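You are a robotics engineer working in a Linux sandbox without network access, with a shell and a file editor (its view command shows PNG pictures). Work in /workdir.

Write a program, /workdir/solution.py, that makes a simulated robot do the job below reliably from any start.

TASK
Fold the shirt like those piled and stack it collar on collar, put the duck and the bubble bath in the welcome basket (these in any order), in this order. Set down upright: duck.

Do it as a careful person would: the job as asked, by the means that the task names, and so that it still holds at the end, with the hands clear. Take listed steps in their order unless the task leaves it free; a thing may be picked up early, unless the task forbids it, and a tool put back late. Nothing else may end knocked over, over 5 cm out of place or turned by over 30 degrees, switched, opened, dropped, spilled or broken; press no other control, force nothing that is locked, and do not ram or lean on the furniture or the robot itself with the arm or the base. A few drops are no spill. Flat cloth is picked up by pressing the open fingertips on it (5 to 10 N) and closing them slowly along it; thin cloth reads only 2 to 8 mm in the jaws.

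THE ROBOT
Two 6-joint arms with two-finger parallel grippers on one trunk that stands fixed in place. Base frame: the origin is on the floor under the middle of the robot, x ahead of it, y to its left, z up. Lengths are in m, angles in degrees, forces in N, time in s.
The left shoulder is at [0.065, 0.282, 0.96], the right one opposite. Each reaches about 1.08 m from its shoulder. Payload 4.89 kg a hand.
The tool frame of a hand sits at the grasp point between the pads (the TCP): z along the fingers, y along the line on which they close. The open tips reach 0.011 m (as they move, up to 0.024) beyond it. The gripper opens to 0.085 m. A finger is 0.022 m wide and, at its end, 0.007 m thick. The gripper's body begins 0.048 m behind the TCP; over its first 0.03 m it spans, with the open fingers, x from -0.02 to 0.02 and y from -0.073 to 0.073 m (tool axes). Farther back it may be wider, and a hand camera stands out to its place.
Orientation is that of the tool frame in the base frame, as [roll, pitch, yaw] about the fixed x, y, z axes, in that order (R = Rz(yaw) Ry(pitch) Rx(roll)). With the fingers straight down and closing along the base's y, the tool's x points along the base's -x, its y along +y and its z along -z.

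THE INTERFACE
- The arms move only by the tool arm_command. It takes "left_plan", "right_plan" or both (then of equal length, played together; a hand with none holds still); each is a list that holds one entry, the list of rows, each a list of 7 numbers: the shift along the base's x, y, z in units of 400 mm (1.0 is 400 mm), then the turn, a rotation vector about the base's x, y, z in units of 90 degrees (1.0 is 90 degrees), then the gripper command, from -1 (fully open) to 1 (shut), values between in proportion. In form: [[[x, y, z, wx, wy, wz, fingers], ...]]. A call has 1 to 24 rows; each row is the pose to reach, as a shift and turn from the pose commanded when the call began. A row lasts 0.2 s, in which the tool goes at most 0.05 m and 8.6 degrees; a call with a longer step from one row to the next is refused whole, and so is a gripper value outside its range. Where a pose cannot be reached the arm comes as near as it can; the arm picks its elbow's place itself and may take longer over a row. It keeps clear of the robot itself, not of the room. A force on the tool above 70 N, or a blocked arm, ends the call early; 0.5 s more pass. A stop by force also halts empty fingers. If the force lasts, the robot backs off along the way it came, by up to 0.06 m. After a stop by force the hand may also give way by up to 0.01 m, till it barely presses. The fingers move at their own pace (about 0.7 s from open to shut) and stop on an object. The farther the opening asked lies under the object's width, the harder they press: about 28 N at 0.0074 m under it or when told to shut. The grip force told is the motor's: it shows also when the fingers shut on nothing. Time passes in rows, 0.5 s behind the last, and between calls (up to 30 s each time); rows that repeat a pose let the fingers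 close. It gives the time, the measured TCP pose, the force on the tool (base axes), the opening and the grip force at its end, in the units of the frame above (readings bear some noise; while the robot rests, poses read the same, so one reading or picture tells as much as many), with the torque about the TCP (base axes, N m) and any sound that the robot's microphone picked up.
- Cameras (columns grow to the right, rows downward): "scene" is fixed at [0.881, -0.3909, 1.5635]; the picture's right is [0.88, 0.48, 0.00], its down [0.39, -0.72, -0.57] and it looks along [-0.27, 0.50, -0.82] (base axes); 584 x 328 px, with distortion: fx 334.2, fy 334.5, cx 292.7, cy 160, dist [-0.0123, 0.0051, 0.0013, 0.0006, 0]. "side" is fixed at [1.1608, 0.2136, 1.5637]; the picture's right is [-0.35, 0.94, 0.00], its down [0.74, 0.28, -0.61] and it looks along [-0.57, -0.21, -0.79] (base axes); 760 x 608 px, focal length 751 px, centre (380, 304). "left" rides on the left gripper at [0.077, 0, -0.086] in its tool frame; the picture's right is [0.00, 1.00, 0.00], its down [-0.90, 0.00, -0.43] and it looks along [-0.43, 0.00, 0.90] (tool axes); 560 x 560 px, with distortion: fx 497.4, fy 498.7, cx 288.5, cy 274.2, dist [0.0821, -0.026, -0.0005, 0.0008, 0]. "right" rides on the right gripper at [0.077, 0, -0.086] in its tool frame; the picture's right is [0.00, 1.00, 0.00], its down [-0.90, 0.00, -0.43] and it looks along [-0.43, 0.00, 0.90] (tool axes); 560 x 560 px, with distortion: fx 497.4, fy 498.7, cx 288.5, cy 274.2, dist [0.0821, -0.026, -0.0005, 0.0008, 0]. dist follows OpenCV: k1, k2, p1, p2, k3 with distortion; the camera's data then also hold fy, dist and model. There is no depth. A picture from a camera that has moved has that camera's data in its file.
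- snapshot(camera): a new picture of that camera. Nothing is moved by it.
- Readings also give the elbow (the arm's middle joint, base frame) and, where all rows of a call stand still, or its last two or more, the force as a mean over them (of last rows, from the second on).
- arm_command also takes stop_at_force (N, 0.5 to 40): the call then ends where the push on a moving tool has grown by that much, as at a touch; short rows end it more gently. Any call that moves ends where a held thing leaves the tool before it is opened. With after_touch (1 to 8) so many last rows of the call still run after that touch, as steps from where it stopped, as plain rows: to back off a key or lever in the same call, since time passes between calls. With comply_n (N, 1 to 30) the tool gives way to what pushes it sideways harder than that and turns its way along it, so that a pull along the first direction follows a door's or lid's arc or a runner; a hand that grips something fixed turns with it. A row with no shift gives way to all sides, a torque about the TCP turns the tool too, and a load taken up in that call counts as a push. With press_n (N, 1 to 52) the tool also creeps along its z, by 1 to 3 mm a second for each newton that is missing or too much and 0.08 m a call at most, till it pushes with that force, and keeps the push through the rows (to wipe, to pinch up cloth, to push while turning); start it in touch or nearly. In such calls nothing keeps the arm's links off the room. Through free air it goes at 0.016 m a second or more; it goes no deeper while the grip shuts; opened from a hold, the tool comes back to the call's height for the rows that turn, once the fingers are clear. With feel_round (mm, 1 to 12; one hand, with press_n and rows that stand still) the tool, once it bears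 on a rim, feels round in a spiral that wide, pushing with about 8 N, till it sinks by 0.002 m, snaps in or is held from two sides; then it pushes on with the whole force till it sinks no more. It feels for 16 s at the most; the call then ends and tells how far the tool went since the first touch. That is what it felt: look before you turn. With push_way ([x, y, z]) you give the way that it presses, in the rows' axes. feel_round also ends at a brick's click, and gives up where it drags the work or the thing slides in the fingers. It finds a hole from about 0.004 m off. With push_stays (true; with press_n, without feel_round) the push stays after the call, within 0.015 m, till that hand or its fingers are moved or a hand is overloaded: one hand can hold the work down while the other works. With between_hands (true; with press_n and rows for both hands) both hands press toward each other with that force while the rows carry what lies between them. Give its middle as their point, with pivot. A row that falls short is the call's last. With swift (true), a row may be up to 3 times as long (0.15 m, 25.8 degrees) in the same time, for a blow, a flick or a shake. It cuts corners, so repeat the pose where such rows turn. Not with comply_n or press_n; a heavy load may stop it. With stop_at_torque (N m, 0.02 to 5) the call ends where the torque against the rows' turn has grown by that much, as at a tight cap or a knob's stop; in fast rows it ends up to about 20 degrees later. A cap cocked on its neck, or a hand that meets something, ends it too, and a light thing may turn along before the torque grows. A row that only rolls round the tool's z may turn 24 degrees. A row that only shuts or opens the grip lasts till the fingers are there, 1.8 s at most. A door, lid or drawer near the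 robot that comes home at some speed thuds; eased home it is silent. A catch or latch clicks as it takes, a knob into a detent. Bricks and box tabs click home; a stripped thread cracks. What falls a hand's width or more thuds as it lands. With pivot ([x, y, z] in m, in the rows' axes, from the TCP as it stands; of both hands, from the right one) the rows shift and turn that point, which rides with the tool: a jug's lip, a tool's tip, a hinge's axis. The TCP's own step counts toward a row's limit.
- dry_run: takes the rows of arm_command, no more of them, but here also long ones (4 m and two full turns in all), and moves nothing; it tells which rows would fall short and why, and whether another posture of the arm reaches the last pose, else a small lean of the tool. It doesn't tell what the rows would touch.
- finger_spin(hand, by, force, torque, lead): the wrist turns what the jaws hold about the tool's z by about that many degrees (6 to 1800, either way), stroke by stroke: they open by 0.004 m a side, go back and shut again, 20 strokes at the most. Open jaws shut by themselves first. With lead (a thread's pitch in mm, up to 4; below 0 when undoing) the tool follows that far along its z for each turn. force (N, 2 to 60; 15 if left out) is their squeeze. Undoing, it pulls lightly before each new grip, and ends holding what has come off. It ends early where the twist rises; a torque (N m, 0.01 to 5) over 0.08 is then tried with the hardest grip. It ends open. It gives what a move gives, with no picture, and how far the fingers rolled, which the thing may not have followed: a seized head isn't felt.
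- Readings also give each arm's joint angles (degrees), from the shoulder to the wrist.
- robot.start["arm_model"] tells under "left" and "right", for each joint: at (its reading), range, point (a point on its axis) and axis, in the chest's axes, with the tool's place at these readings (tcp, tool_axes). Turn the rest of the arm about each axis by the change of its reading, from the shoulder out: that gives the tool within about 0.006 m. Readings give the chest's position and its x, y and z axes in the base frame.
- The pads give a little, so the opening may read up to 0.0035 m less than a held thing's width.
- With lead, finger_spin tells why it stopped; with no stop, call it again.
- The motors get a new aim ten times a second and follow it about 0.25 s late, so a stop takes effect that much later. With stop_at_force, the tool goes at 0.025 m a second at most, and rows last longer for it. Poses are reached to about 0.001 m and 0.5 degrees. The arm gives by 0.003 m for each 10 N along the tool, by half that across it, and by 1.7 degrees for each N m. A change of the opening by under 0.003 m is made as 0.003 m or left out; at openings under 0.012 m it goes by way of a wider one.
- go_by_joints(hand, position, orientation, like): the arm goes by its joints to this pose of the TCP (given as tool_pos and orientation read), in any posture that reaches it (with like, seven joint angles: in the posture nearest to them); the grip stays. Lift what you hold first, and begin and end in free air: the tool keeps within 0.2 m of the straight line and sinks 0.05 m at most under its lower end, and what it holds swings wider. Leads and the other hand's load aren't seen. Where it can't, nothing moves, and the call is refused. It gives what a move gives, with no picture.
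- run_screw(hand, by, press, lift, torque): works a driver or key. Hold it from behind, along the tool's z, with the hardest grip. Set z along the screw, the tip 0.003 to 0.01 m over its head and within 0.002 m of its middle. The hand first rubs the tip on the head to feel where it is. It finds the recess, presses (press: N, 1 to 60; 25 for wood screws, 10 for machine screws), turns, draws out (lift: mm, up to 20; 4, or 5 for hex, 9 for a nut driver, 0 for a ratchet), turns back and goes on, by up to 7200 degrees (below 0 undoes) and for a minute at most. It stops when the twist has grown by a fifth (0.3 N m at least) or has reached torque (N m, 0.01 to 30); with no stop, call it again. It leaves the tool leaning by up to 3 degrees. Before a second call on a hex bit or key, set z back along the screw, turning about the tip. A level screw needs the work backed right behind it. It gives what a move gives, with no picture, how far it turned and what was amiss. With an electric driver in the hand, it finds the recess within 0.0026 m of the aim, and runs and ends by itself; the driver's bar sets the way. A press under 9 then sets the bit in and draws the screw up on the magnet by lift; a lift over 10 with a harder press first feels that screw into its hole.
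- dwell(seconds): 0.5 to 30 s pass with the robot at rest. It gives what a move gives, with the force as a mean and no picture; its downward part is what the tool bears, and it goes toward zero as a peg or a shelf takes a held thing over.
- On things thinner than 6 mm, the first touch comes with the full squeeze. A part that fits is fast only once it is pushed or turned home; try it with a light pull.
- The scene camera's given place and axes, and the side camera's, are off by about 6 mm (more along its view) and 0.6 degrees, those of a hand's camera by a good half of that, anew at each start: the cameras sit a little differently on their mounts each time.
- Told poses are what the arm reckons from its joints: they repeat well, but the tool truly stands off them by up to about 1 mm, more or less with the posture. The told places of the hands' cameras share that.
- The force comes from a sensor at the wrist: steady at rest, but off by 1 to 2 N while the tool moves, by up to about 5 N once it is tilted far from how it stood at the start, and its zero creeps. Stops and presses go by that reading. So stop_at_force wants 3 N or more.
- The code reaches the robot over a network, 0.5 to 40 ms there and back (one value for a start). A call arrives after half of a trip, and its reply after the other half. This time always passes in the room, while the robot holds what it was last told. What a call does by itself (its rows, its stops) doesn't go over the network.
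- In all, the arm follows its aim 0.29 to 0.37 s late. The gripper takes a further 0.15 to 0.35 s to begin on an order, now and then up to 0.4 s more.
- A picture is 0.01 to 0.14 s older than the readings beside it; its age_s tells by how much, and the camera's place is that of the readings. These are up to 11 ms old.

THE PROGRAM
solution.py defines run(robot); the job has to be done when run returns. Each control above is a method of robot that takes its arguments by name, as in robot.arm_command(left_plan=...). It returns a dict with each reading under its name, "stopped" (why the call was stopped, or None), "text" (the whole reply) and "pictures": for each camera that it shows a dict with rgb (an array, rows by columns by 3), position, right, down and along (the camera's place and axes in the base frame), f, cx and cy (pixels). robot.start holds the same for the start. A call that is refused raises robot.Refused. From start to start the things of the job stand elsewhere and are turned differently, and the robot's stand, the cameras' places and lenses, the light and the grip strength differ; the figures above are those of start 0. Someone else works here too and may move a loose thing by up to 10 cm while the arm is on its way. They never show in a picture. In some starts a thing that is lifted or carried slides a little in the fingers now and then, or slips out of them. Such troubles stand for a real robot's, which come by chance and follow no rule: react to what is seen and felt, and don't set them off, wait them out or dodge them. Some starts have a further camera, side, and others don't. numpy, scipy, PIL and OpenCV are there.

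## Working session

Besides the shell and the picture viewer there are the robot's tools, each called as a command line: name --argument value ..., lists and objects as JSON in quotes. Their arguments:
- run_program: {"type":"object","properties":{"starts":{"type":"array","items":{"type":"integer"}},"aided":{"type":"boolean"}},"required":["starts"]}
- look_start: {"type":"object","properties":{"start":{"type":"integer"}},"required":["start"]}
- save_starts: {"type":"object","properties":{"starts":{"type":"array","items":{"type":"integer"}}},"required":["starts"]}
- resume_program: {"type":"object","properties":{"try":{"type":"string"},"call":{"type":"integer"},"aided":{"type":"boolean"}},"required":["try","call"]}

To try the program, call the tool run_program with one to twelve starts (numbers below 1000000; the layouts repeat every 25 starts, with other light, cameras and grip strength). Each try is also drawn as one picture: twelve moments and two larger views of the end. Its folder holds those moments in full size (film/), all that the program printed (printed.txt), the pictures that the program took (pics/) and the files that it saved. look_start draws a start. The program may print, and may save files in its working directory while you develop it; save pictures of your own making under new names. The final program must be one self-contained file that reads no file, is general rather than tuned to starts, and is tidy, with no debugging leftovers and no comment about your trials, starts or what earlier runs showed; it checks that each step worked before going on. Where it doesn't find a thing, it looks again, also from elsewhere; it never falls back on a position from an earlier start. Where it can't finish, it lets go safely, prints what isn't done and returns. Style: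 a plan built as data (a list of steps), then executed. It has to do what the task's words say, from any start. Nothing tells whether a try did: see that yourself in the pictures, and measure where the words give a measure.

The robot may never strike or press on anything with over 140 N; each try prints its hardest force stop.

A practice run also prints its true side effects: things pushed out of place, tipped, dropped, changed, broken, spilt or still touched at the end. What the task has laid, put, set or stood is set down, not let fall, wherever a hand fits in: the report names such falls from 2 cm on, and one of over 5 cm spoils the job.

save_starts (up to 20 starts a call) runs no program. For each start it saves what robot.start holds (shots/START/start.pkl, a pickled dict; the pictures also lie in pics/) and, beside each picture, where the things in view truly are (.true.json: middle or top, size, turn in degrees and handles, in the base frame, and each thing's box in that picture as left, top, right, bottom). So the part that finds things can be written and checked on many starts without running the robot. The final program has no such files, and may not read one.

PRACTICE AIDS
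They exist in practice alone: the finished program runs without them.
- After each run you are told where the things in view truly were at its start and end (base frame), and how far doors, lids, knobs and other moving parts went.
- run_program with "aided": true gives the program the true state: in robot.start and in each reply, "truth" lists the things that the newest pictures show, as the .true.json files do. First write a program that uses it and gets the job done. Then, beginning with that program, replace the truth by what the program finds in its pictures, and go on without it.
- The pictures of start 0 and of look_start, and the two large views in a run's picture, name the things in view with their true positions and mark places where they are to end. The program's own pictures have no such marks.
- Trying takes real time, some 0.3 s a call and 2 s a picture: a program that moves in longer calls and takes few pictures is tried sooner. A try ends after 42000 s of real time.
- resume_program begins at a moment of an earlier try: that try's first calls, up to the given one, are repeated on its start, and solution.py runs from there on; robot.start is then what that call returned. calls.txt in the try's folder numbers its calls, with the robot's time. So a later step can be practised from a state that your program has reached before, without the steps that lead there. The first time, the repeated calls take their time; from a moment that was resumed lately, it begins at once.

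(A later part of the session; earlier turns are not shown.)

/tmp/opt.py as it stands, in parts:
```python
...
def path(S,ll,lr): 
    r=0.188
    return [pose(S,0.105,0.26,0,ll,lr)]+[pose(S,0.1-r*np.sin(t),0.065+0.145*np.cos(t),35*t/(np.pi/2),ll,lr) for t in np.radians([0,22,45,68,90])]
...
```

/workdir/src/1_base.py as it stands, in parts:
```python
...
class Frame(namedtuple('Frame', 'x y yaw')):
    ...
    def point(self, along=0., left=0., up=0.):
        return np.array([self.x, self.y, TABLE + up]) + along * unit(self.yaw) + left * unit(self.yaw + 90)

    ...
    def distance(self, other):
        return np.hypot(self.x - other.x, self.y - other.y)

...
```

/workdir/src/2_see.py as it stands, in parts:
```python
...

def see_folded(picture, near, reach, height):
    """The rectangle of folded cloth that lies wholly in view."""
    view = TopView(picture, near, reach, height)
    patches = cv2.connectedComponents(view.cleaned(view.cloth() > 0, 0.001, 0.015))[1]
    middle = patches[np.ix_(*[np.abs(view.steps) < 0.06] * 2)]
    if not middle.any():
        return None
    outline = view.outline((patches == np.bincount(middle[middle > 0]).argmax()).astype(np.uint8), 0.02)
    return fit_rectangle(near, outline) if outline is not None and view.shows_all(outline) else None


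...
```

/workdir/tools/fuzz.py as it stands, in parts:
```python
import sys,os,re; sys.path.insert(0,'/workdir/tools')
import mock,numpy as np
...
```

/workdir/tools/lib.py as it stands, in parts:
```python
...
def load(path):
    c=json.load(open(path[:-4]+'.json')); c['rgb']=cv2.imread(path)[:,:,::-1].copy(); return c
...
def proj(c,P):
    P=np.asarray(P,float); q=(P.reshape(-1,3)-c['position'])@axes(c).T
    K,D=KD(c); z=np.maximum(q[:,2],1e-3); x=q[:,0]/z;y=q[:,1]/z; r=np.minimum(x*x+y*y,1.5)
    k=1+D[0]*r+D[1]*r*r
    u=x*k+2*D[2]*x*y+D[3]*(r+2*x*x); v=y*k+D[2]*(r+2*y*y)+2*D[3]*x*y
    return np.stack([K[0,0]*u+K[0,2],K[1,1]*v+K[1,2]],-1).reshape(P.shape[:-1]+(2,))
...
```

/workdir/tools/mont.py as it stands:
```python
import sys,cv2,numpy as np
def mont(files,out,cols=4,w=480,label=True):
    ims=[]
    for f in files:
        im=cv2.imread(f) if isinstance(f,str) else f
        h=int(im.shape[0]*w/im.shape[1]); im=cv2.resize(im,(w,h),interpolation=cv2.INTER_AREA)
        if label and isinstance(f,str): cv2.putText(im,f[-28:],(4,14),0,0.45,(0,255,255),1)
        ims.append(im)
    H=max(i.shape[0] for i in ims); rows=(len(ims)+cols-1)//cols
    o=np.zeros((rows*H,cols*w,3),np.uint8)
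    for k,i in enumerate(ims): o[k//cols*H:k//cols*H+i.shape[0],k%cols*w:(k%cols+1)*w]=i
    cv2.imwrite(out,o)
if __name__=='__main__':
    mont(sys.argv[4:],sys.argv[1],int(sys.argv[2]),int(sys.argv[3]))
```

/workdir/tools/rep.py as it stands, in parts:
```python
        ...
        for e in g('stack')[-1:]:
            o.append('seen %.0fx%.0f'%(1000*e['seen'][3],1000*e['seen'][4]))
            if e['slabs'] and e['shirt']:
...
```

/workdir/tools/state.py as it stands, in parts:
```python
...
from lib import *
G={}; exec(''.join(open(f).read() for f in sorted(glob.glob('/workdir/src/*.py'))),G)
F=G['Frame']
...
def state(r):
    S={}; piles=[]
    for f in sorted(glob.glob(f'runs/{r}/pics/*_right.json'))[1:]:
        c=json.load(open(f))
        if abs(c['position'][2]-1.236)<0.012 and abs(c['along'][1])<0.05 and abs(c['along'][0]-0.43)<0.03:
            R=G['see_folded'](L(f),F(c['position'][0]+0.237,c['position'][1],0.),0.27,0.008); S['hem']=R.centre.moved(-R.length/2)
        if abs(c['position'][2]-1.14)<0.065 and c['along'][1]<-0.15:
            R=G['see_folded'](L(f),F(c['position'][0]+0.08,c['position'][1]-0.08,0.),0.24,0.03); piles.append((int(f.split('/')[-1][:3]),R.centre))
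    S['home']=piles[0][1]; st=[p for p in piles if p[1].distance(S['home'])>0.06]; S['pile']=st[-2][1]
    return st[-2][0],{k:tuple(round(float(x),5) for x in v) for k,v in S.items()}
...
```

run_program --starts '[5012,5014,5015,5016,5017,5018,5019,5020,5021,5022,5023,5024]'

```text
start 5012: the program ran to its end; ended at 215 s after 136 calls; force stops 0; side effects: none; picture: runs/044_start5012/film.png
truly, at the start (base frame, m): blue sleep shirt middle [0.845, -0.185, 0.742], its own corners (two of the hem, then the upper outer ends) [[0.635, -0.041, 0.742], [0.645, -0.342, 0.743], [0.954, -0.411, 0.743], [0.938, 0.049, 0.743]], the middle of its top edge [1.025, -0.179, 0.742], 100% lying open; duck middle [0.663, 0.242, 0.767], turned 98.0 degrees; welcome basket top [0.85, 0.215, 0.747], turned 0.0 degrees; bubble bath middle [0.642, 0.161, 0.786], turned 108.0 degrees; welcome basket middle [0.85, 0.215, 0.775], turned 0.0 degrees
truly, at the end (base frame, m): blue sleep shirt middle [0.773, -0.526, 0.795], its own corners (two of the hem, then the upper outer ends) [[0.839, -0.507, 0.785], [0.845, -0.559, 0.785], [0.771, -0.501, 0.791], [0.806, -0.556, 0.802]], the middle of its top edge [0.89, -0.534, 0.783], 30% lying open; duck middle [0.855, 0.182, 0.774], turned 72.0 degrees; welcome basket top [0.85, 0.215, 0.747], turned 0.0 degrees; bubble bath middle [0.82, 0.246, 0.793], turned 65.0 degrees
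The shirt is on its pile; the duck and the bubble bath are in the basket.

start 5014: the program ran to its end; ended at 250 s after 161 calls; force stops 0; side effects: none; picture: runs/044_start5014/film.png
truly, at the start (base frame, m): blue sleep shirt middle [0.845, -0.185, 0.742], its own corners (two of the hem, then the upper outer ends) [[0.635, -0.041, 0.742], [0.645, -0.342, 0.743], [0.954, -0.411, 0.743], [0.938, 0.049, 0.743]], the middle of its top edge [1.025, -0.179, 0.742], 100% lying open; duck middle [0.685, 0.268, 0.767], turned -49.0 degrees; welcome basket top [0.85, 0.215, 0.747], turned 0.0 degrees; bubble bath middle [0.667, 0.0, 0.786], turned 15.0 degrees
truly, at the end (base frame, m): blue sleep shirt middle [0.751, -0.531, 0.794], its own corners (two of the hem, then the upper outer ends) [[0.816, -0.475, 0.792], [0.827, -0.545, 0.789], [0.798, -0.52, 0.785], [0.808, -0.564, 0.796]], the middle of its top edge [0.85, -0.49, 0.782], 29% lying open; duck middle [0.871, 0.196, 0.774], turned -133.0 degrees; welcome basket top [0.85, 0.215, 0.747], turned 0.0 degrees; bubble bath middle [0.823, 0.253, 0.793], turned -69.0 degrees
The shirt is on its pile; the duck and the bubble bath are in the basket.

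start 5015: the program ran to its end; ended at 221 s after 136 calls; force stops 0; side effects: none; picture: runs/044_start5015/film.png
truly, at the start (base frame, m): blue sleep shirt middle [0.895, -0.185, 0.742], its own corners (two of the hem, then the upper outer ends) [[0.685, -0.041, 0.742], [0.695, -0.342, 0.743], [1.004, -0.411, 0.743], [0.988, 0.049, 0.743]], the middle of its top edge [1.075, -0.179, 0.742], 100% lying open; duck middle [0.745, 0.24, 0.767], turned 178.0 degrees; welcome basket top [0.9, 0.215, 0.747], turned 0.0 degrees; bubble bath middle [0.721, 0.131, 0.786], turned 128.0 degrees
truly, at the end (base frame, m): blue sleep shirt middle [0.819, -0.538, 0.794], its own corners (two of the hem, then the upper outer ends) [[0.894, -0.519, 0.79], [0.892, -0.581, 0.79], [0.866, -0.561, 0.788], [0.864, -0.578, 0.8]], the middle of its top edge [0.923, -0.537, 0.782], 27% lying open; duck middle [0.91, 0.177, 0.774], turned -111.0 degrees; welcome basket top [0.9, 0.213, 0.747], turned 0.0 degrees; bubble bath middle [0.875, 0.239, 0.793], turned 68.0 degrees
The shirt is on its pile; the duck and the bubble bath are in the basket.

start 5016: the program ran to its end; ended at 221 s after 136 calls; force stops 0; side effects: none; picture: runs/044_start5016/film.png
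truly, at the start (base frame, m): blue sleep shirt middle [0.895, -0.135, 0.742], its own corners (two of the hem, then the upper outer ends) [[0.685, 0.009, 0.742], [0.695, -0.292, 0.743], [1.004, -0.361, 0.743], [0.988, 0.099, 0.743]], the middle of its top edge [1.075, -0.129, 0.742], 100% lying open; duck middle [0.749, 0.211, 0.767], turned -83.0 degrees; welcome basket top [0.9, 0.265, 0.747], turned 0.0 degrees; bubble bath middle [0.745, 0.371, 0.786], turned -9.0 degrees; welcome basket middle [0.9, 0.265, 0.775], turned 0.0 degrees
truly, at the end (base frame, m): blue sleep shirt middle [0.82, -0.48, 0.794], its own corners (two of the hem, then the upper outer ends) [[0.892, -0.401, 0.789], [0.928, -0.472, 0.789], [0.842, -0.451, 0.786], [0.871, -0.496, 0.805]], the middle of its top edge [0.9, -0.437, 0.785], 27% lying open; duck middle [0.921, 0.25, 0.774], turned -134.0 degrees; welcome basket top [0.9, 0.265, 0.747], turned 0.0 degrees; bubble bath middle [0.871, 0.302, 0.793], turned -65.0 degrees
The shirt is on its pile; the duck and the bubble bath are in the basket.

start 5017: the program ran to its end; ended at 317 s after 193 calls; force stops 0; side effects: none; picture: runs/044_start5017/film.png
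truly, at the start (base frame, m): blue sleep shirt middle [0.895, -0.285, 0.742], its own corners (two of the hem, then the upper outer ends) [[0.685, -0.141, 0.742], [0.695, -0.442, 0.743], [1.004, -0.511, 0.743], [0.988, -0.051, 0.743]], the middle of its top edge [1.075, -0.279, 0.742], 100% lying open; duck middle [0.736, 0.181, 0.767], turned -145.0 degrees; welcome basket top [0.9, 0.115, 0.747], turned 0.0 degrees; bubble bath middle [0.796, -0.027, 0.786], turned -100.0 degrees; welcome basket middle [0.9, 0.115, 0.775], turned 0.0 degrees
truly, at the end (base frame, m): blue sleep shirt middle [0.804, -0.626, 0.791], its own corners (two of the hem, then the upper outer ends) [[0.912, -0.569, 0.794], [0.887, -0.684, 0.78], [0.843, -0.634, 0.786], [0.825, -0.673, 0.807]], the middle of its top edge [0.89, -0.67, 0.801], 28% lying open; duck middle [0.915, 0.095, 0.774], turned -145.0 degrees; welcome basket top [0.9, 0.115, 0.747], turned 0.0 degrees; bubble bath middle [0.876, 0.154, 0.793], turned 169.0 degrees
Could not slide the stack back to its place: the pile does not slide into place.
The shirt is on its pile; the duck and the bubble bath are in the basket.

start 5018: the program ran to its end; ended at 212 s after 136 calls; force stops 0; side effects: none; picture: runs/044_start5018/film.png
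truly, at the start (base frame, m): blue sleep shirt middle [0.845, -0.185, 0.742], its own corners (two of the hem, then the upper outer ends) [[0.635, -0.041, 0.742], [0.645, -0.342, 0.743], [0.954, -0.411, 0.743], [0.938, 0.049, 0.743]], the middle of its top edge [1.025, -0.179, 0.742], 100% lying open; duck middle [0.683, 0.263, 0.767], turned 123.0 degrees; welcome basket top [0.85, 0.215, 0.747], turned 0.0 degrees; bubble bath middle [0.689, 0.096, 0.786], turned -93.0 degrees; folded blue sleep shirt middle [0.77, -0.511, 0.77], turned -90.0 degrees; folded blue sleep shirt middle [0.776, -0.517, 0.75], turned -92.0 degrees
truly, at the end (base frame, m): blue sleep shirt middle [0.756, -0.505, 0.793], its own corners (two of the hem, then the upper outer ends) [[0.837, -0.478, 0.794], [0.84, -0.56, 0.787], [0.804, -0.517, 0.786], [0.795, -0.542, 0.796]], the middle of its top edge [0.857, -0.496, 0.782], 29% lying open; duck middle [0.87, 0.185, 0.774], turned 49.0 degrees; welcome basket top [0.85, 0.215, 0.747], turned 0.0 degrees; bubble bath middle [0.821, 0.246, 0.793], turned -153.0 degrees
The shirt is on its pile; the duck and the bubble bath are in the basket.

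start 5019: the program ran to its end; ended at 256 s after 160 calls; force stops 0; side effects: none; picture: runs/044_start5019/film.png
truly, at the start (base frame, m): blue sleep shirt middle [0.845, -0.185, 0.742], its own corners (two of the hem, then the upper outer ends) [[0.635, -0.041, 0.742], [0.645, -0.342, 0.743], [0.954, -0.411, 0.743], [0.938, 0.049, 0.743]], the middle of its top edge [1.025, -0.179, 0.742], 100% lying open; duck middle [0.694, 0.272, 0.767], turned 102.0 degrees; welcome basket top [0.85, 0.215, 0.747], turned 0.0 degrees; bubble bath middle [0.656, 0.198, 0.786], turned 6.0 degrees; welcome basket middle [0.85, 0.215, 0.775], turned 0.0 degrees
truly, at the end (base frame, m): blue sleep shirt middle [0.75, -0.501, 0.793], its own corners (two of the hem, then the upper outer ends) [[0.825, -0.48, 0.792], [0.823, -0.554, 0.789], [0.798, -0.513, 0.786], [0.793, -0.539, 0.794]], the middle of its top edge [0.855, -0.5, 0.782], 29% lying open; duck middle [0.869, 0.197, 0.774], turned 50.0 degrees; welcome basket top [0.85, 0.215, 0.747], turned 0.0 degrees; bubble bath middle [0.822, 0.252, 0.793], turned -50.0 degrees
Another go at the duck: the grasp missed.
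The shirt is on its pile; the duck and the bubble bath are in the basket.

start 5020: the program ran to its end; ended at 226 s after 138 calls; force stops 0; side effects: none; picture: runs/044_start5020/film.png
truly, at the start (base frame, m): blue sleep shirt middle [0.845, -0.335, 0.742], its own corners (two of the hem, then the upper outer ends) [[0.635, -0.191, 0.742], [0.645, -0.492, 0.743], [0.954, -0.561, 0.743], [0.938, -0.101, 0.743]], the middle of its top edge [1.025, -0.329, 0.742], 100% lying open; duck middle [0.663, 0.153, 0.767], turned -59.0 degrees; welcome basket top [0.85, 0.065, 0.747], turned 0.0 degrees; bubble bath middle [0.688, 0.037, 0.786], turned 165.0 degrees; welcome basket middle [0.85, 0.065, 0.775], turned 0.0 degrees
truly, at the end (base frame, m): blue sleep shirt middle [0.752, -0.676, 0.794], its own corners (two of the hem, then the upper outer ends) [[0.834, -0.645, 0.79], [0.834, -0.73, 0.79], [0.808, -0.706, 0.79], [0.791, -0.718, 0.803]], the middle of its top edge [0.854, -0.667, 0.783], 28% lying open; duck middle [0.86, 0.044, 0.774], turned -143.0 degrees; welcome basket top [0.85, 0.065, 0.747], turned 0.0 degrees; bubble bath middle [0.824, 0.107, 0.793], turned 97.0 degrees
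The shirt is on its pile; the duck and the bubble bath are in the basket.

start 5021: the program ran to its end; ended at 271 s after 163 calls; force stops 0; side effects: none; picture: runs/044_start5021/film.png
truly, at the start (base frame, m): blue sleep shirt middle [0.895, -0.285, 0.742], its own corners (two of the hem, then the upper outer ends) [[0.685, -0.141, 0.742], [0.695, -0.442, 0.743], [1.004, -0.511, 0.743], [0.988, -0.051, 0.743]], the middle of its top edge [1.075, -0.279, 0.742], 100% lying open; duck middle [0.846, -0.077, 0.767], turned 127.0 degrees; welcome basket top [0.9, 0.115, 0.747], turned 0.0 degrees; bubble bath middle [0.748, 0.146, 0.786], turned 172.0 degrees
truly, at the end (base frame, m): blue sleep shirt middle [0.891, -0.619, 0.794], its own corners (two of the hem, then the upper outer ends) [[0.972, -0.586, 0.792], [0.959, -0.706, 0.785], [0.936, -0.647, 0.786], [0.938, -0.655, 0.8]], the middle of its top edge [0.993, -0.603, 0.782], 29% lying open; duck middle [0.921, 0.096, 0.774], turned 43.0 degrees; welcome basket top [0.9, 0.115, 0.747], turned 0.0 degrees; bubble bath middle [0.88, 0.158, 0.793], turned 109.0 degrees
The shirt is on its pile; the duck and the bubble bath are in the basket.

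start 5022: the program ran to its end; ended at 291 s after 186 calls; force stops 0; side effects: none; picture: runs/044_start5022/film.png
truly, at the start (base frame, m): blue sleep shirt middle [0.845, -0.285, 0.742], its own corners (two of the hem, then the upper outer ends) [[0.635, -0.141, 0.742], [0.645, -0.442, 0.743], [0.954, -0.511, 0.743], [0.938, -0.051, 0.743]], the middle of its top edge [1.025, -0.279, 0.742], 100% lying open; duck middle [0.657, 0.184, 0.767], turned -145.0 degrees; welcome basket top [0.85, 0.115, 0.747], turned 0.0 degrees; bubble bath middle [0.799, -0.059, 0.786], turned 124.0 degrees; welcome basket middle [0.85, 0.115, 0.775], turned 0.0 degrees
truly, at the end (base frame, m): blue sleep shirt middle [0.787, -0.618, 0.793], its own corners (two of the hem, then the upper outer ends) [[0.892, -0.587, 0.787], [0.876, -0.666, 0.789], [0.824, -0.609, 0.787], [0.812, -0.672, 0.804]], the middle of its top edge [0.879, -0.639, 0.785], 28% lying open; duck middle [0.872, 0.091, 0.774], turned -140.0 degrees; welcome basket top [0.85, 0.115, 0.747], turned 0.0 degrees; bubble bath middle [0.83, 0.155, 0.793], turned 94.0 degrees
Another go at the duck: the grasp missed.
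The shirt is on its pile; the duck and the bubble bath are in the basket.

start 5023: the program ran to its end; ended at 223 s after 138 calls; force stops 0; side effects: none; picture: runs/044_start5023/film.png
truly, at the start (base frame, m): blue sleep shirt middle [0.895, -0.285, 0.742], its own corners (two of the hem, then the upper outer ends) [[0.685, -0.141, 0.742], [0.695, -0.442, 0.743], [1.004, -0.511, 0.743], [0.988, -0.051, 0.743]], the middle of its top edge [1.075, -0.279, 0.742], 100% lying open; duck middle [0.725, 0.205, 0.767], turned -166.0 degrees; welcome basket top [0.9, 0.115, 0.747], turned 0.0 degrees; bubble bath middle [0.732, 0.123, 0.786], turned -94.0 degrees; folded blue sleep shirt middle [0.863, -0.636, 0.77], turned -108.0 degrees; welcome basket middle [0.9, 0.115, 0.775], turned 0.0 degrees; folded blue sleep shirt middle [0.864, -0.644, 0.75], turned -110.0 degrees
truly, at the end (base frame, m): blue sleep shirt middle [0.854, -0.627, 0.794], its own corners (two of the hem, then the upper outer ends) [[0.951, -0.628, 0.782], [0.913, -0.703, 0.789], [0.9, -0.645, 0.786], [0.866, -0.689, 0.798]], the middle of its top edge [0.953, -0.638, 0.784], 27% lying open; duck middle [0.922, 0.087, 0.774], turned -137.0 degrees; welcome basket top [0.9, 0.115, 0.747], turned 0.0 degrees; bubble bath middle [0.88, 0.149, 0.793], turned -158.0 degrees
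The shirt is on its pile; the duck and the bubble bath are in the basket.

start 5024: the program ran to its end; ended at 259 s after 161 calls; force stops 0; side effects: none; picture: runs/044_start5024/film.png
truly, at the start (base frame, m): blue sleep shirt middle [0.895, -0.285, 0.742], its own corners (two of the hem, then the upper outer ends) [[0.685, -0.141, 0.742], [0.695, -0.442, 0.743], [1.004, -0.511, 0.743], [0.988, -0.051, 0.743]], the middle of its top edge [1.075, -0.279, 0.742], 100% lying open; duck middle [0.704, 0.139, 0.767], turned -126.0 degrees; welcome basket top [0.9, 0.115, 0.747], turned 0.0 degrees; bubble bath middle [0.82, -0.076, 0.786], turned 69.0 degrees; welcome basket middle [0.9, 0.115, 0.775], turned 0.0 degrees
truly, at the end (base frame, m): blue sleep shirt middle [0.804, -0.605, 0.795], its own corners (two of the hem, then the upper outer ends) [[0.89, -0.563, 0.788], [0.879, -0.638, 0.791], [0.866, -0.61, 0.788], [0.843, -0.637, 0.802]], the middle of its top edge [0.907, -0.599, 0.782], 30% lying open; duck middle [0.917, 0.094, 0.774], turned -147.0 degrees; welcome basket top [0.9, 0.115, 0.747], turned 0.0 degrees; bubble bath middle [0.877, 0.155, 0.793], turned 42.0 degrees
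The shirt is on its pile; the duck and the bubble bath are in the basket.
```

```bash
cd /workdir && python3 tools/end.py 044
```

```text
044_start5012 206x188; 044_start5014 205x186; 044_start5015 203x173; 044_start5016 193x176; 044_start5017 192x209; 044_start5018 194x178; 044_start5019 203x178; 044_start5020 199x177; 044_start5021 199x188; 044_start5022 195x200; 044_start5023 194x174; 044_start5024 202x189; 
```

View /workdir/v/a.png

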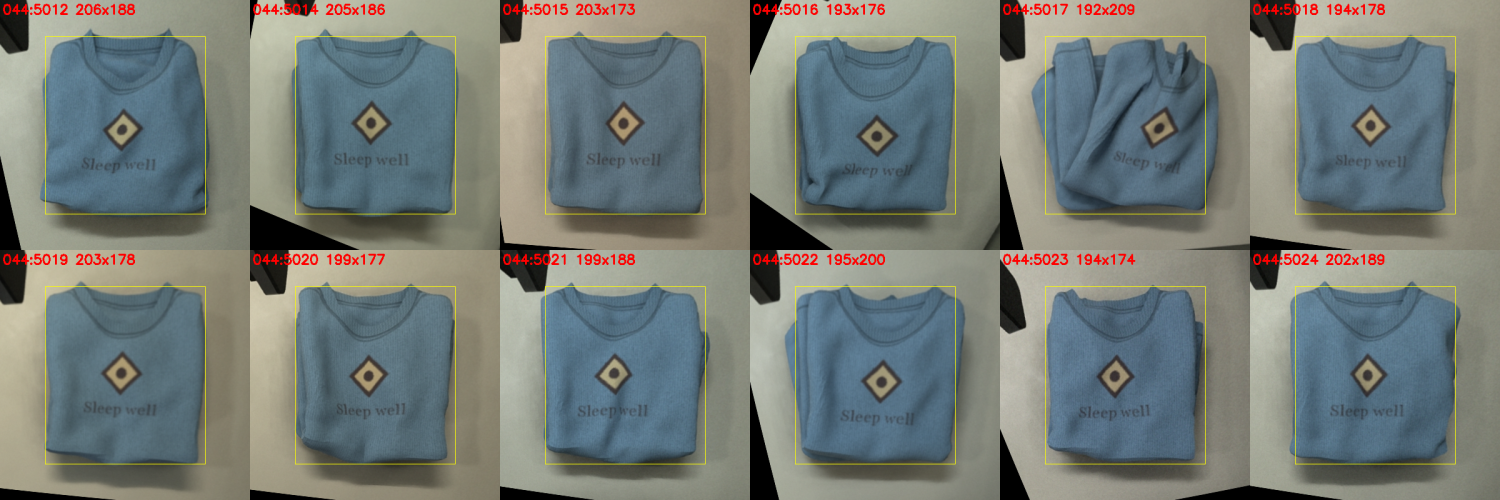

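```bash
cd /workdir && cat > tools/seq2.py <<'E'
import sys,glob,os,json; sys.path.insert(0,'/workdir/tools')
from lib import *
from mont import mont
G={}; exec(''.join(open(f).read() for f in sorted(glob.glob('/workdir/src/*.py'))),G)
F=G['Frame']; ims=[]
for r in sys.argv[1:]:
    last=None
    for f in sorted(glob.glob(f'runs/{r}/pics/*_right.json'))[1:]:
        c=json.load(open(f))
        if not(abs(c['position'][2]-1.14)<0.065 and c['along'][1]<-0.15): continue
        c=load(f[:-5]+'.png')
        for k in ('position','right','down','along'): c[k]=np.array(c[k])
        R=G['see_folded'](c,F(c['position'][0]+0.08,c['position'][1]-0.08,0.),0.24,0.045)
        if R is None: continue
        print(f[-14:-11],np.round(R.centre,3),'%.0fx%.0f'%(1000*R.length,1000*R.width))
        if last and R.centre.distance(last)<0.003 and abs(R.centre.yaw-last.yaw)<1.1: continue
        last=R.centre; st=np.linspace(0.18,-0.18,400)
        im=cv2.remap(c['rgb'],G['project'](c,R.centre._replace(yaw=0.).point(st[:,None,None],st[None,:,None],0.045)).astype(np.float32),None,1)
        im=np.clip(im*(170/np.percentile(im,90)),0,255).astype(np.uint8)[:,:,::-1].copy(); cv2.putText(im,r[9:]+' '+f[-14:-11],(4,22),0,0.7,(0,0,255),2); ims.append(im)
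mont(ims,'v/a.png',5,300)
E
python3 tools/seq2.py 044_start5017 044_start5022
```

```text
081 [  0.811  -0.613 -18.5  ] 180x164
084 [  0.808  -0.615 -19.   ] 180x164
086 [  0.809  -0.615 -18.5  ] 180x164
095 [ 0.723 -0.43  28.   ] 181x166
111 [ 0.731 -0.439 30.5  ] 199x192
113 [ 0.731 -0.438 30.   ] 200x192
121 [ 0.811 -0.592 -3.   ] 195x204
130 [ 0.815 -0.602 -1.   ] 194x208
138 [ 0.816 -0.604 -1.5  ] 195x211
141 [ 0.816 -0.602 -2.   ] 195x212
149 [ 0.815 -0.603 -2.   ] 195x211
157 [ 0.814 -0.602 -5.   ] 198x215
082 [  0.794  -0.628 -17.5  ] 183x168
085 [  0.795  -0.63  -17.5  ] 183x168
087 [  0.795  -0.63  -17.   ] 184x168
096 [ 0.67  -0.427 21.   ] 184x169
112 [ 0.674 -0.434 21.5  ] 202x193
114 [ 0.674 -0.435 21.5  ] 202x192
122 [ 0.8   -0.617 -5.   ] 201x207
```

View /workdir/v/a.png

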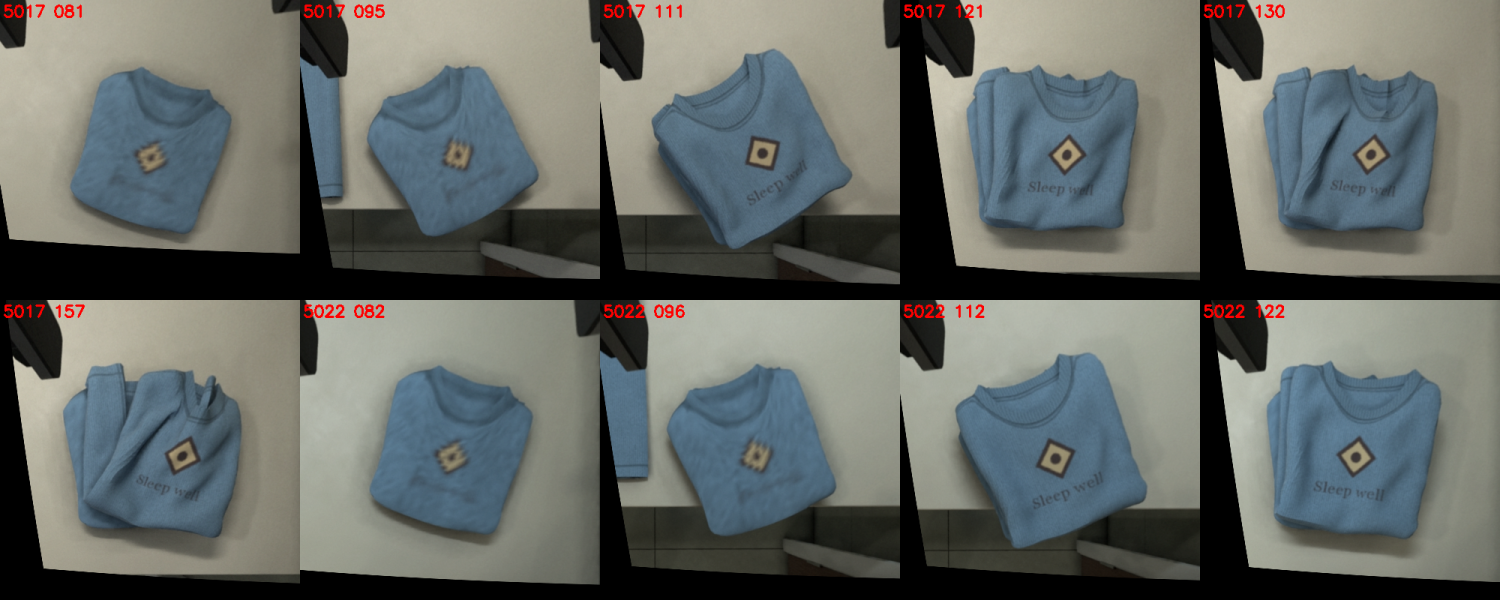

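```bash
cd /workdir && ls && wc -l src/*.py && cat src/3_shirt.py
```

```text
__pycache__
exp
keyed.txt
pics
q
runs
shots
solution.py
src
start0
tools
v
  191 src/1_base.py
  223 src/2_see.py
  180 src/3_shirt.py
  282 src/4_things.py
   74 src/9_dev.py
  950 total


# ---------------------------------------------------------------- the job

class Job:
    """What all steps share: the arms, and what has been seen so far."""

    def __init__(self, robot):
        self.arms = Arms(robot)
        self.hem = self.edge = self.lane = self.station = self.pile = self.home = self.basket = None
        self.sightings, self.grips = [], []

    def look(self, hand, pose, see, what):
        """What see finds in a picture from that pose, or else from places round it."""
        for offset in ([0, 0, 0], [-0.03, 0.03, 0.04], [-0.06, 0.14, 0.06], [-0.06, -0.04, 0.06], [0.04, 0.05, 0.02]):
            self.arms.move({hand: pose._replace(position=pose.position + offset)}, slack=0.1)
            found = see(self.arms.picture(hand))
            if found is not None:
                return found
        raise Failed(f'{what} is nowhere to be seen')

    def withdraw(self, *hands):
        self.arms.move({hand: RESTING[hand] for hand in hands})

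    def let_go(self):
        """Lower what is held till it rests, open the fingers and take the hands away."""
        arms = self.arms
        holding = [hand for hand in HANDS if arms.squeezes(hand)]
        if holding:
            drop = min(arms.aim[hand].position[2] for hand in holding) - TABLE - 0.02
            arms.move({hand: Pose(arms.aim[hand].position - drop * UP) for hand in holding},
                      stride=0.01, slack=1., stop_at_force=4)
            arms.grip(0.07, *holding)
        low = [hand for hand in HANDS if arms.aim[hand].position[2] < TABLE + 0.2]
        if low:
            arms.move({hand: Pose(np.append(arms.aim[hand].position[:2], TABLE + 0.2)) for hand in low}, slack=1.)


RESTING = {'left': Pose(np.array([0.5, 0.3, 1.08]), fingers_down(), OPEN),
           'right': Pose(np.array([0.5, -0.25, 1.08]), fingers_down(), OPEN)}


# ---------------------------------------------------------------- the shirt

FOLD_LINE = 0.083  # from the middle of the shirt to where a side turns under
SHOULDER = 0.355  # from the hem to where the right hand takes the shirt
RIGHT_REACH = 1.036  # on the table, from the base of the arm


def look_at_shirt(job, hem):
    """The shirt, seen first from where it is thought to lie and then from straight before it."""
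    job.withdraw('left')
    for _ in range(2):
        pose = Pose(np.array([0.6, hem.y, TABLE + 0.46]), lean(5, 0) * fingers_down(), OPEN)
        shirt = job.look('right', pose, lambda picture: see_shirt(picture, hem.moved(0.2), job.pile), 'the shirt')
        hem = shirt.hem
    return shirt


def find_shirt(job):
    """Also settles where the shirt, folded to a strip, and the pile will lie side by side in reach of both arms."""
    hem = job.hem = look_at_shirt(job, Frame(0.65, -0.235, 0.)).hem
    job.edge = job.look('right', job.arms.aim['right'], lambda picture: see_table_edge(picture, hem), "the table's edge")
    farther = job.edge - 0.6
    job.lane = Frame(hem.x - 0.01 - 0.5 * max(farther, 0), max(hem.y + 0.045, -0.228 + 0.4 * (hem.y + 0.34)), 0.)
    yaw = np.interp(job.lane.y - farther, [-0.275, -0.13], [33, 10])
    half_across = (PILE_LENGTH * unit(yaw)[1] + PILE_WIDTH * unit(yaw)[0]) / 2
    job.station = Frame(job.edge + 0.067, job.lane.y - PILE_WIDTH / 2 - 0.007 - half_across, yaw)


def fold_sides(job):
    """Lift the shirt by its left fold line and lay it down to and fro, so that both sides end under it."""
    arms, lane = job.arms, job.lane
    shirt = look_at_shirt(job, job.hem)
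    hem, fold_line = shirt.hem, min(FOLD_LINE, shirt.width / 2 - 0.01)
    shoulder = SHOULDER - max(ARM_BASES['right'].distance(hem.moved(SHOULDER, 0.09)) - RIGHT_REACH, 0)
    pleats = max(SHIRT_LENGTH - 0.01 - shirt.length, 0)

    def hands(frame, left, up, roll=20., back=0., raised=0., far=shoulder + 0.004):
        """The left hand at the hem and the right one at the shoulder, keeping the cloth taut."""
        turned = fingers_down(frame.yaw)
        return {'left': Pose(frame.point(0.025 - back, left, up), lean(roll, frame.yaw - 90) * lean(20, frame.yaw) * turned),
                'right': Pose(frame.point(far - back, left, up + raised), lean(38, frame.yaw) * turned)}

    spots = {'left': hands(hem, fold_line, 0.005, roll=0.)['left'],
             'right': hands(hem, fold_line - 0.005, 0.005, far=shoulder - pleats)['right']}
    for hand in ('right', 'left'):
        arms.move({hand: Pose(spots[hand].position + [-0.01, 0, 0.17], spots[hand].rotation, 0.025)})
    with arms.holding_cloth(spots, span=0.03):
        between = Frame(lane.x, (hem.y + lane.y) / 2, lane.yaw)
        arms.move(hands(between, 0.08, 0.18, roll=10.), hands(lane, 0.05, 0.335, back=0.03), stride=0.03)
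        # The height at which the hands turn back sets the width of the strip.
        arms.move(hands(lane, -0.12, 0.19, raised=0.008), hands(lane, -0.02, 0.125), hands(lane, 0.08, 0.033), stride=0.025)
    arms.grip(0.03, *HANDS)
    arms.move(hands(lane, 0.105, 0.08, back=0.01), stride=0.02)
    arms.move(hands(lane, 0.11, 0.2, back=0.05))
    job.withdraw('left')
    strip = job.look('right', Pose(lane.point(0.04, 0., 0.41), fingers_down(), OPEN),
                     lambda picture: see_folded(picture, lane.moved(0.2), 0.27, 0.008), 'the half-folded shirt')
    job.hem = strip.centre.moved(-strip.length / 2)
    if abs(strip.width - PILE_WIDTH) > 0.025 or strip.length < SHIRT_LENGTH - 0.03:
        raise Failed('the sides did not fold under')


def look_at_pile(job, near, height):
    """The outline of the pile, seen by a hand that leans so that its arm keeps off the wall beyond."""
    for _ in range(3):
        pose = camera_at(Frame(near.x - 0.08, near.y + 0.08, 0.).point(up=0.4),
                         lean(15, -90) * lean(-8, 0) * fingers_down())
        pile = job.look('right', pose, lambda picture: see_folded(picture, near, 0.24, height), 'the pile')
        if pile.centre.distance(near) < 0.04:
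            break
        near = pile.centre
    return pile


def slide_pile(job, goal, height, distance, angle):
    """Press the open fingertips on the pile and slide it till it is within a distance and an angle of its goal."""
    arms = job.arms
    press = dict(press_n=8, push_way=[0, 0, -1])

    def hand(frame, up):
        return {'right': Pose(frame.point(up=up), lean(25, frame.yaw - 90) * fingers_down(frame.yaw + 90), OPEN)}

    def arrived():
        job.pile = look_at_pile(job, job.pile, height - 0.01).centre
        return job.pile.distance(goal) < distance and abs(job.pile.yaw - goal.yaw) < angle

    for _ in range(3):
        if arrived():
            return
        arms.move(hand(job.pile, height + 0.1), hand(job.pile, height + 0.035))
        if not arms.touch('right', job.pile.point(up=height - 0.025), force=3):
            raise Failed('the pile was not felt')
        arms.move(*[{'right': Pose(None)}] * 8, **press)
        arms.move(hand(goal, arms.aim['right'].position[2] - TABLE), stride=0.02, swing=4., slack=0.04, **press)
        job.pile = goal
        arms.rise(0.08, 'right')
    if not arrived():
        raise Failed('the pile does not slide into place')


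def find_pile(job):
    job.pile = look_at_pile(job, job.pile or Frame(job.edge + 0.19, job.lane.y - 0.38, 0.), PILE_HEIGHT - 0.01).centre
    job.home = job.home or job.pile


def fetch_pile(job):
    slide_pile(job, job.station, PILE_HEIGHT, distance=0.009, angle=3.1)


def fold_onto_pile(job):
    """Lift the strip by its middle, so that it hangs folded, and lay it on the pile, collar end first."""
    arms, middle, pile = job.arms, job.hem.moved(0.192), job.pile.moved(0., 0.002)
    collar_end, fold_end, high, low = 0.103, -0.089, 0.21, PILE_HEIGHT + 0.035

    def hands(frame, along, up, pitch=0., roll=50., spread=0.002):
        """The hands side by side across the strip; the left one leans, for its reach and for room."""
        tipped, turned = lean(pitch, frame.yaw), fingers_down(frame.yaw + 90)
        return {'left': Pose(frame.point(along, 0.054 + spread, up), tipped * lean(roll, frame.yaw - 90) * turned),
                'right': Pose(frame.point(along, -0.047 - spread, up), tipped * turned)}

    stop_swinging = [hands(pile, collar_end + 0.005, 0.26)] * 3
    arc = [hands(pile, collar_end + (fold_end - collar_end) * np.sin(angle), low + (high - low) * np.cos(angle), pitch)
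           for angle, pitch in np.linspace((0, 0), (np.pi / 2, 35), 5)]
    arms.move(hands(middle, -0.06, 0.2, roll=36., spread=0.04), hands(middle, -0.01, 0.12, roll=36.))
    with arms.holding_cloth(hands(middle, 0., 0.01, roll=36., spread=0.), span=0.05):
        arms.move(hands(middle, 0., 0.12, roll=43.), hands(middle, -0.02, 0.26), *stop_swinging, stride=0.035)
        arms.move(*arc, stride=0.025)
    arms.grip(0.035, *HANDS)
    arms.move(hands(pile, fold_end - 0.027, low + 0.04, 30, spread=0.01), hands(pile, -0.11, 0.22, 25, spread=0.01), stride=0.03)
    job.withdraw('left')
    stack = look_at_pile(job, pile, PILE_HEIGHT + 0.015)
    if stack.length > PILE_LENGTH + 0.04 or stack.width > PILE_WIDTH + 0.04:
        raise Failed('the shirt does not lie square on the pile')


def return_pile(job):
    slide_pile(job, job.home, PILE_HEIGHT + 0.02, distance=0.025, angle=15)
    job.withdraw('right')
```

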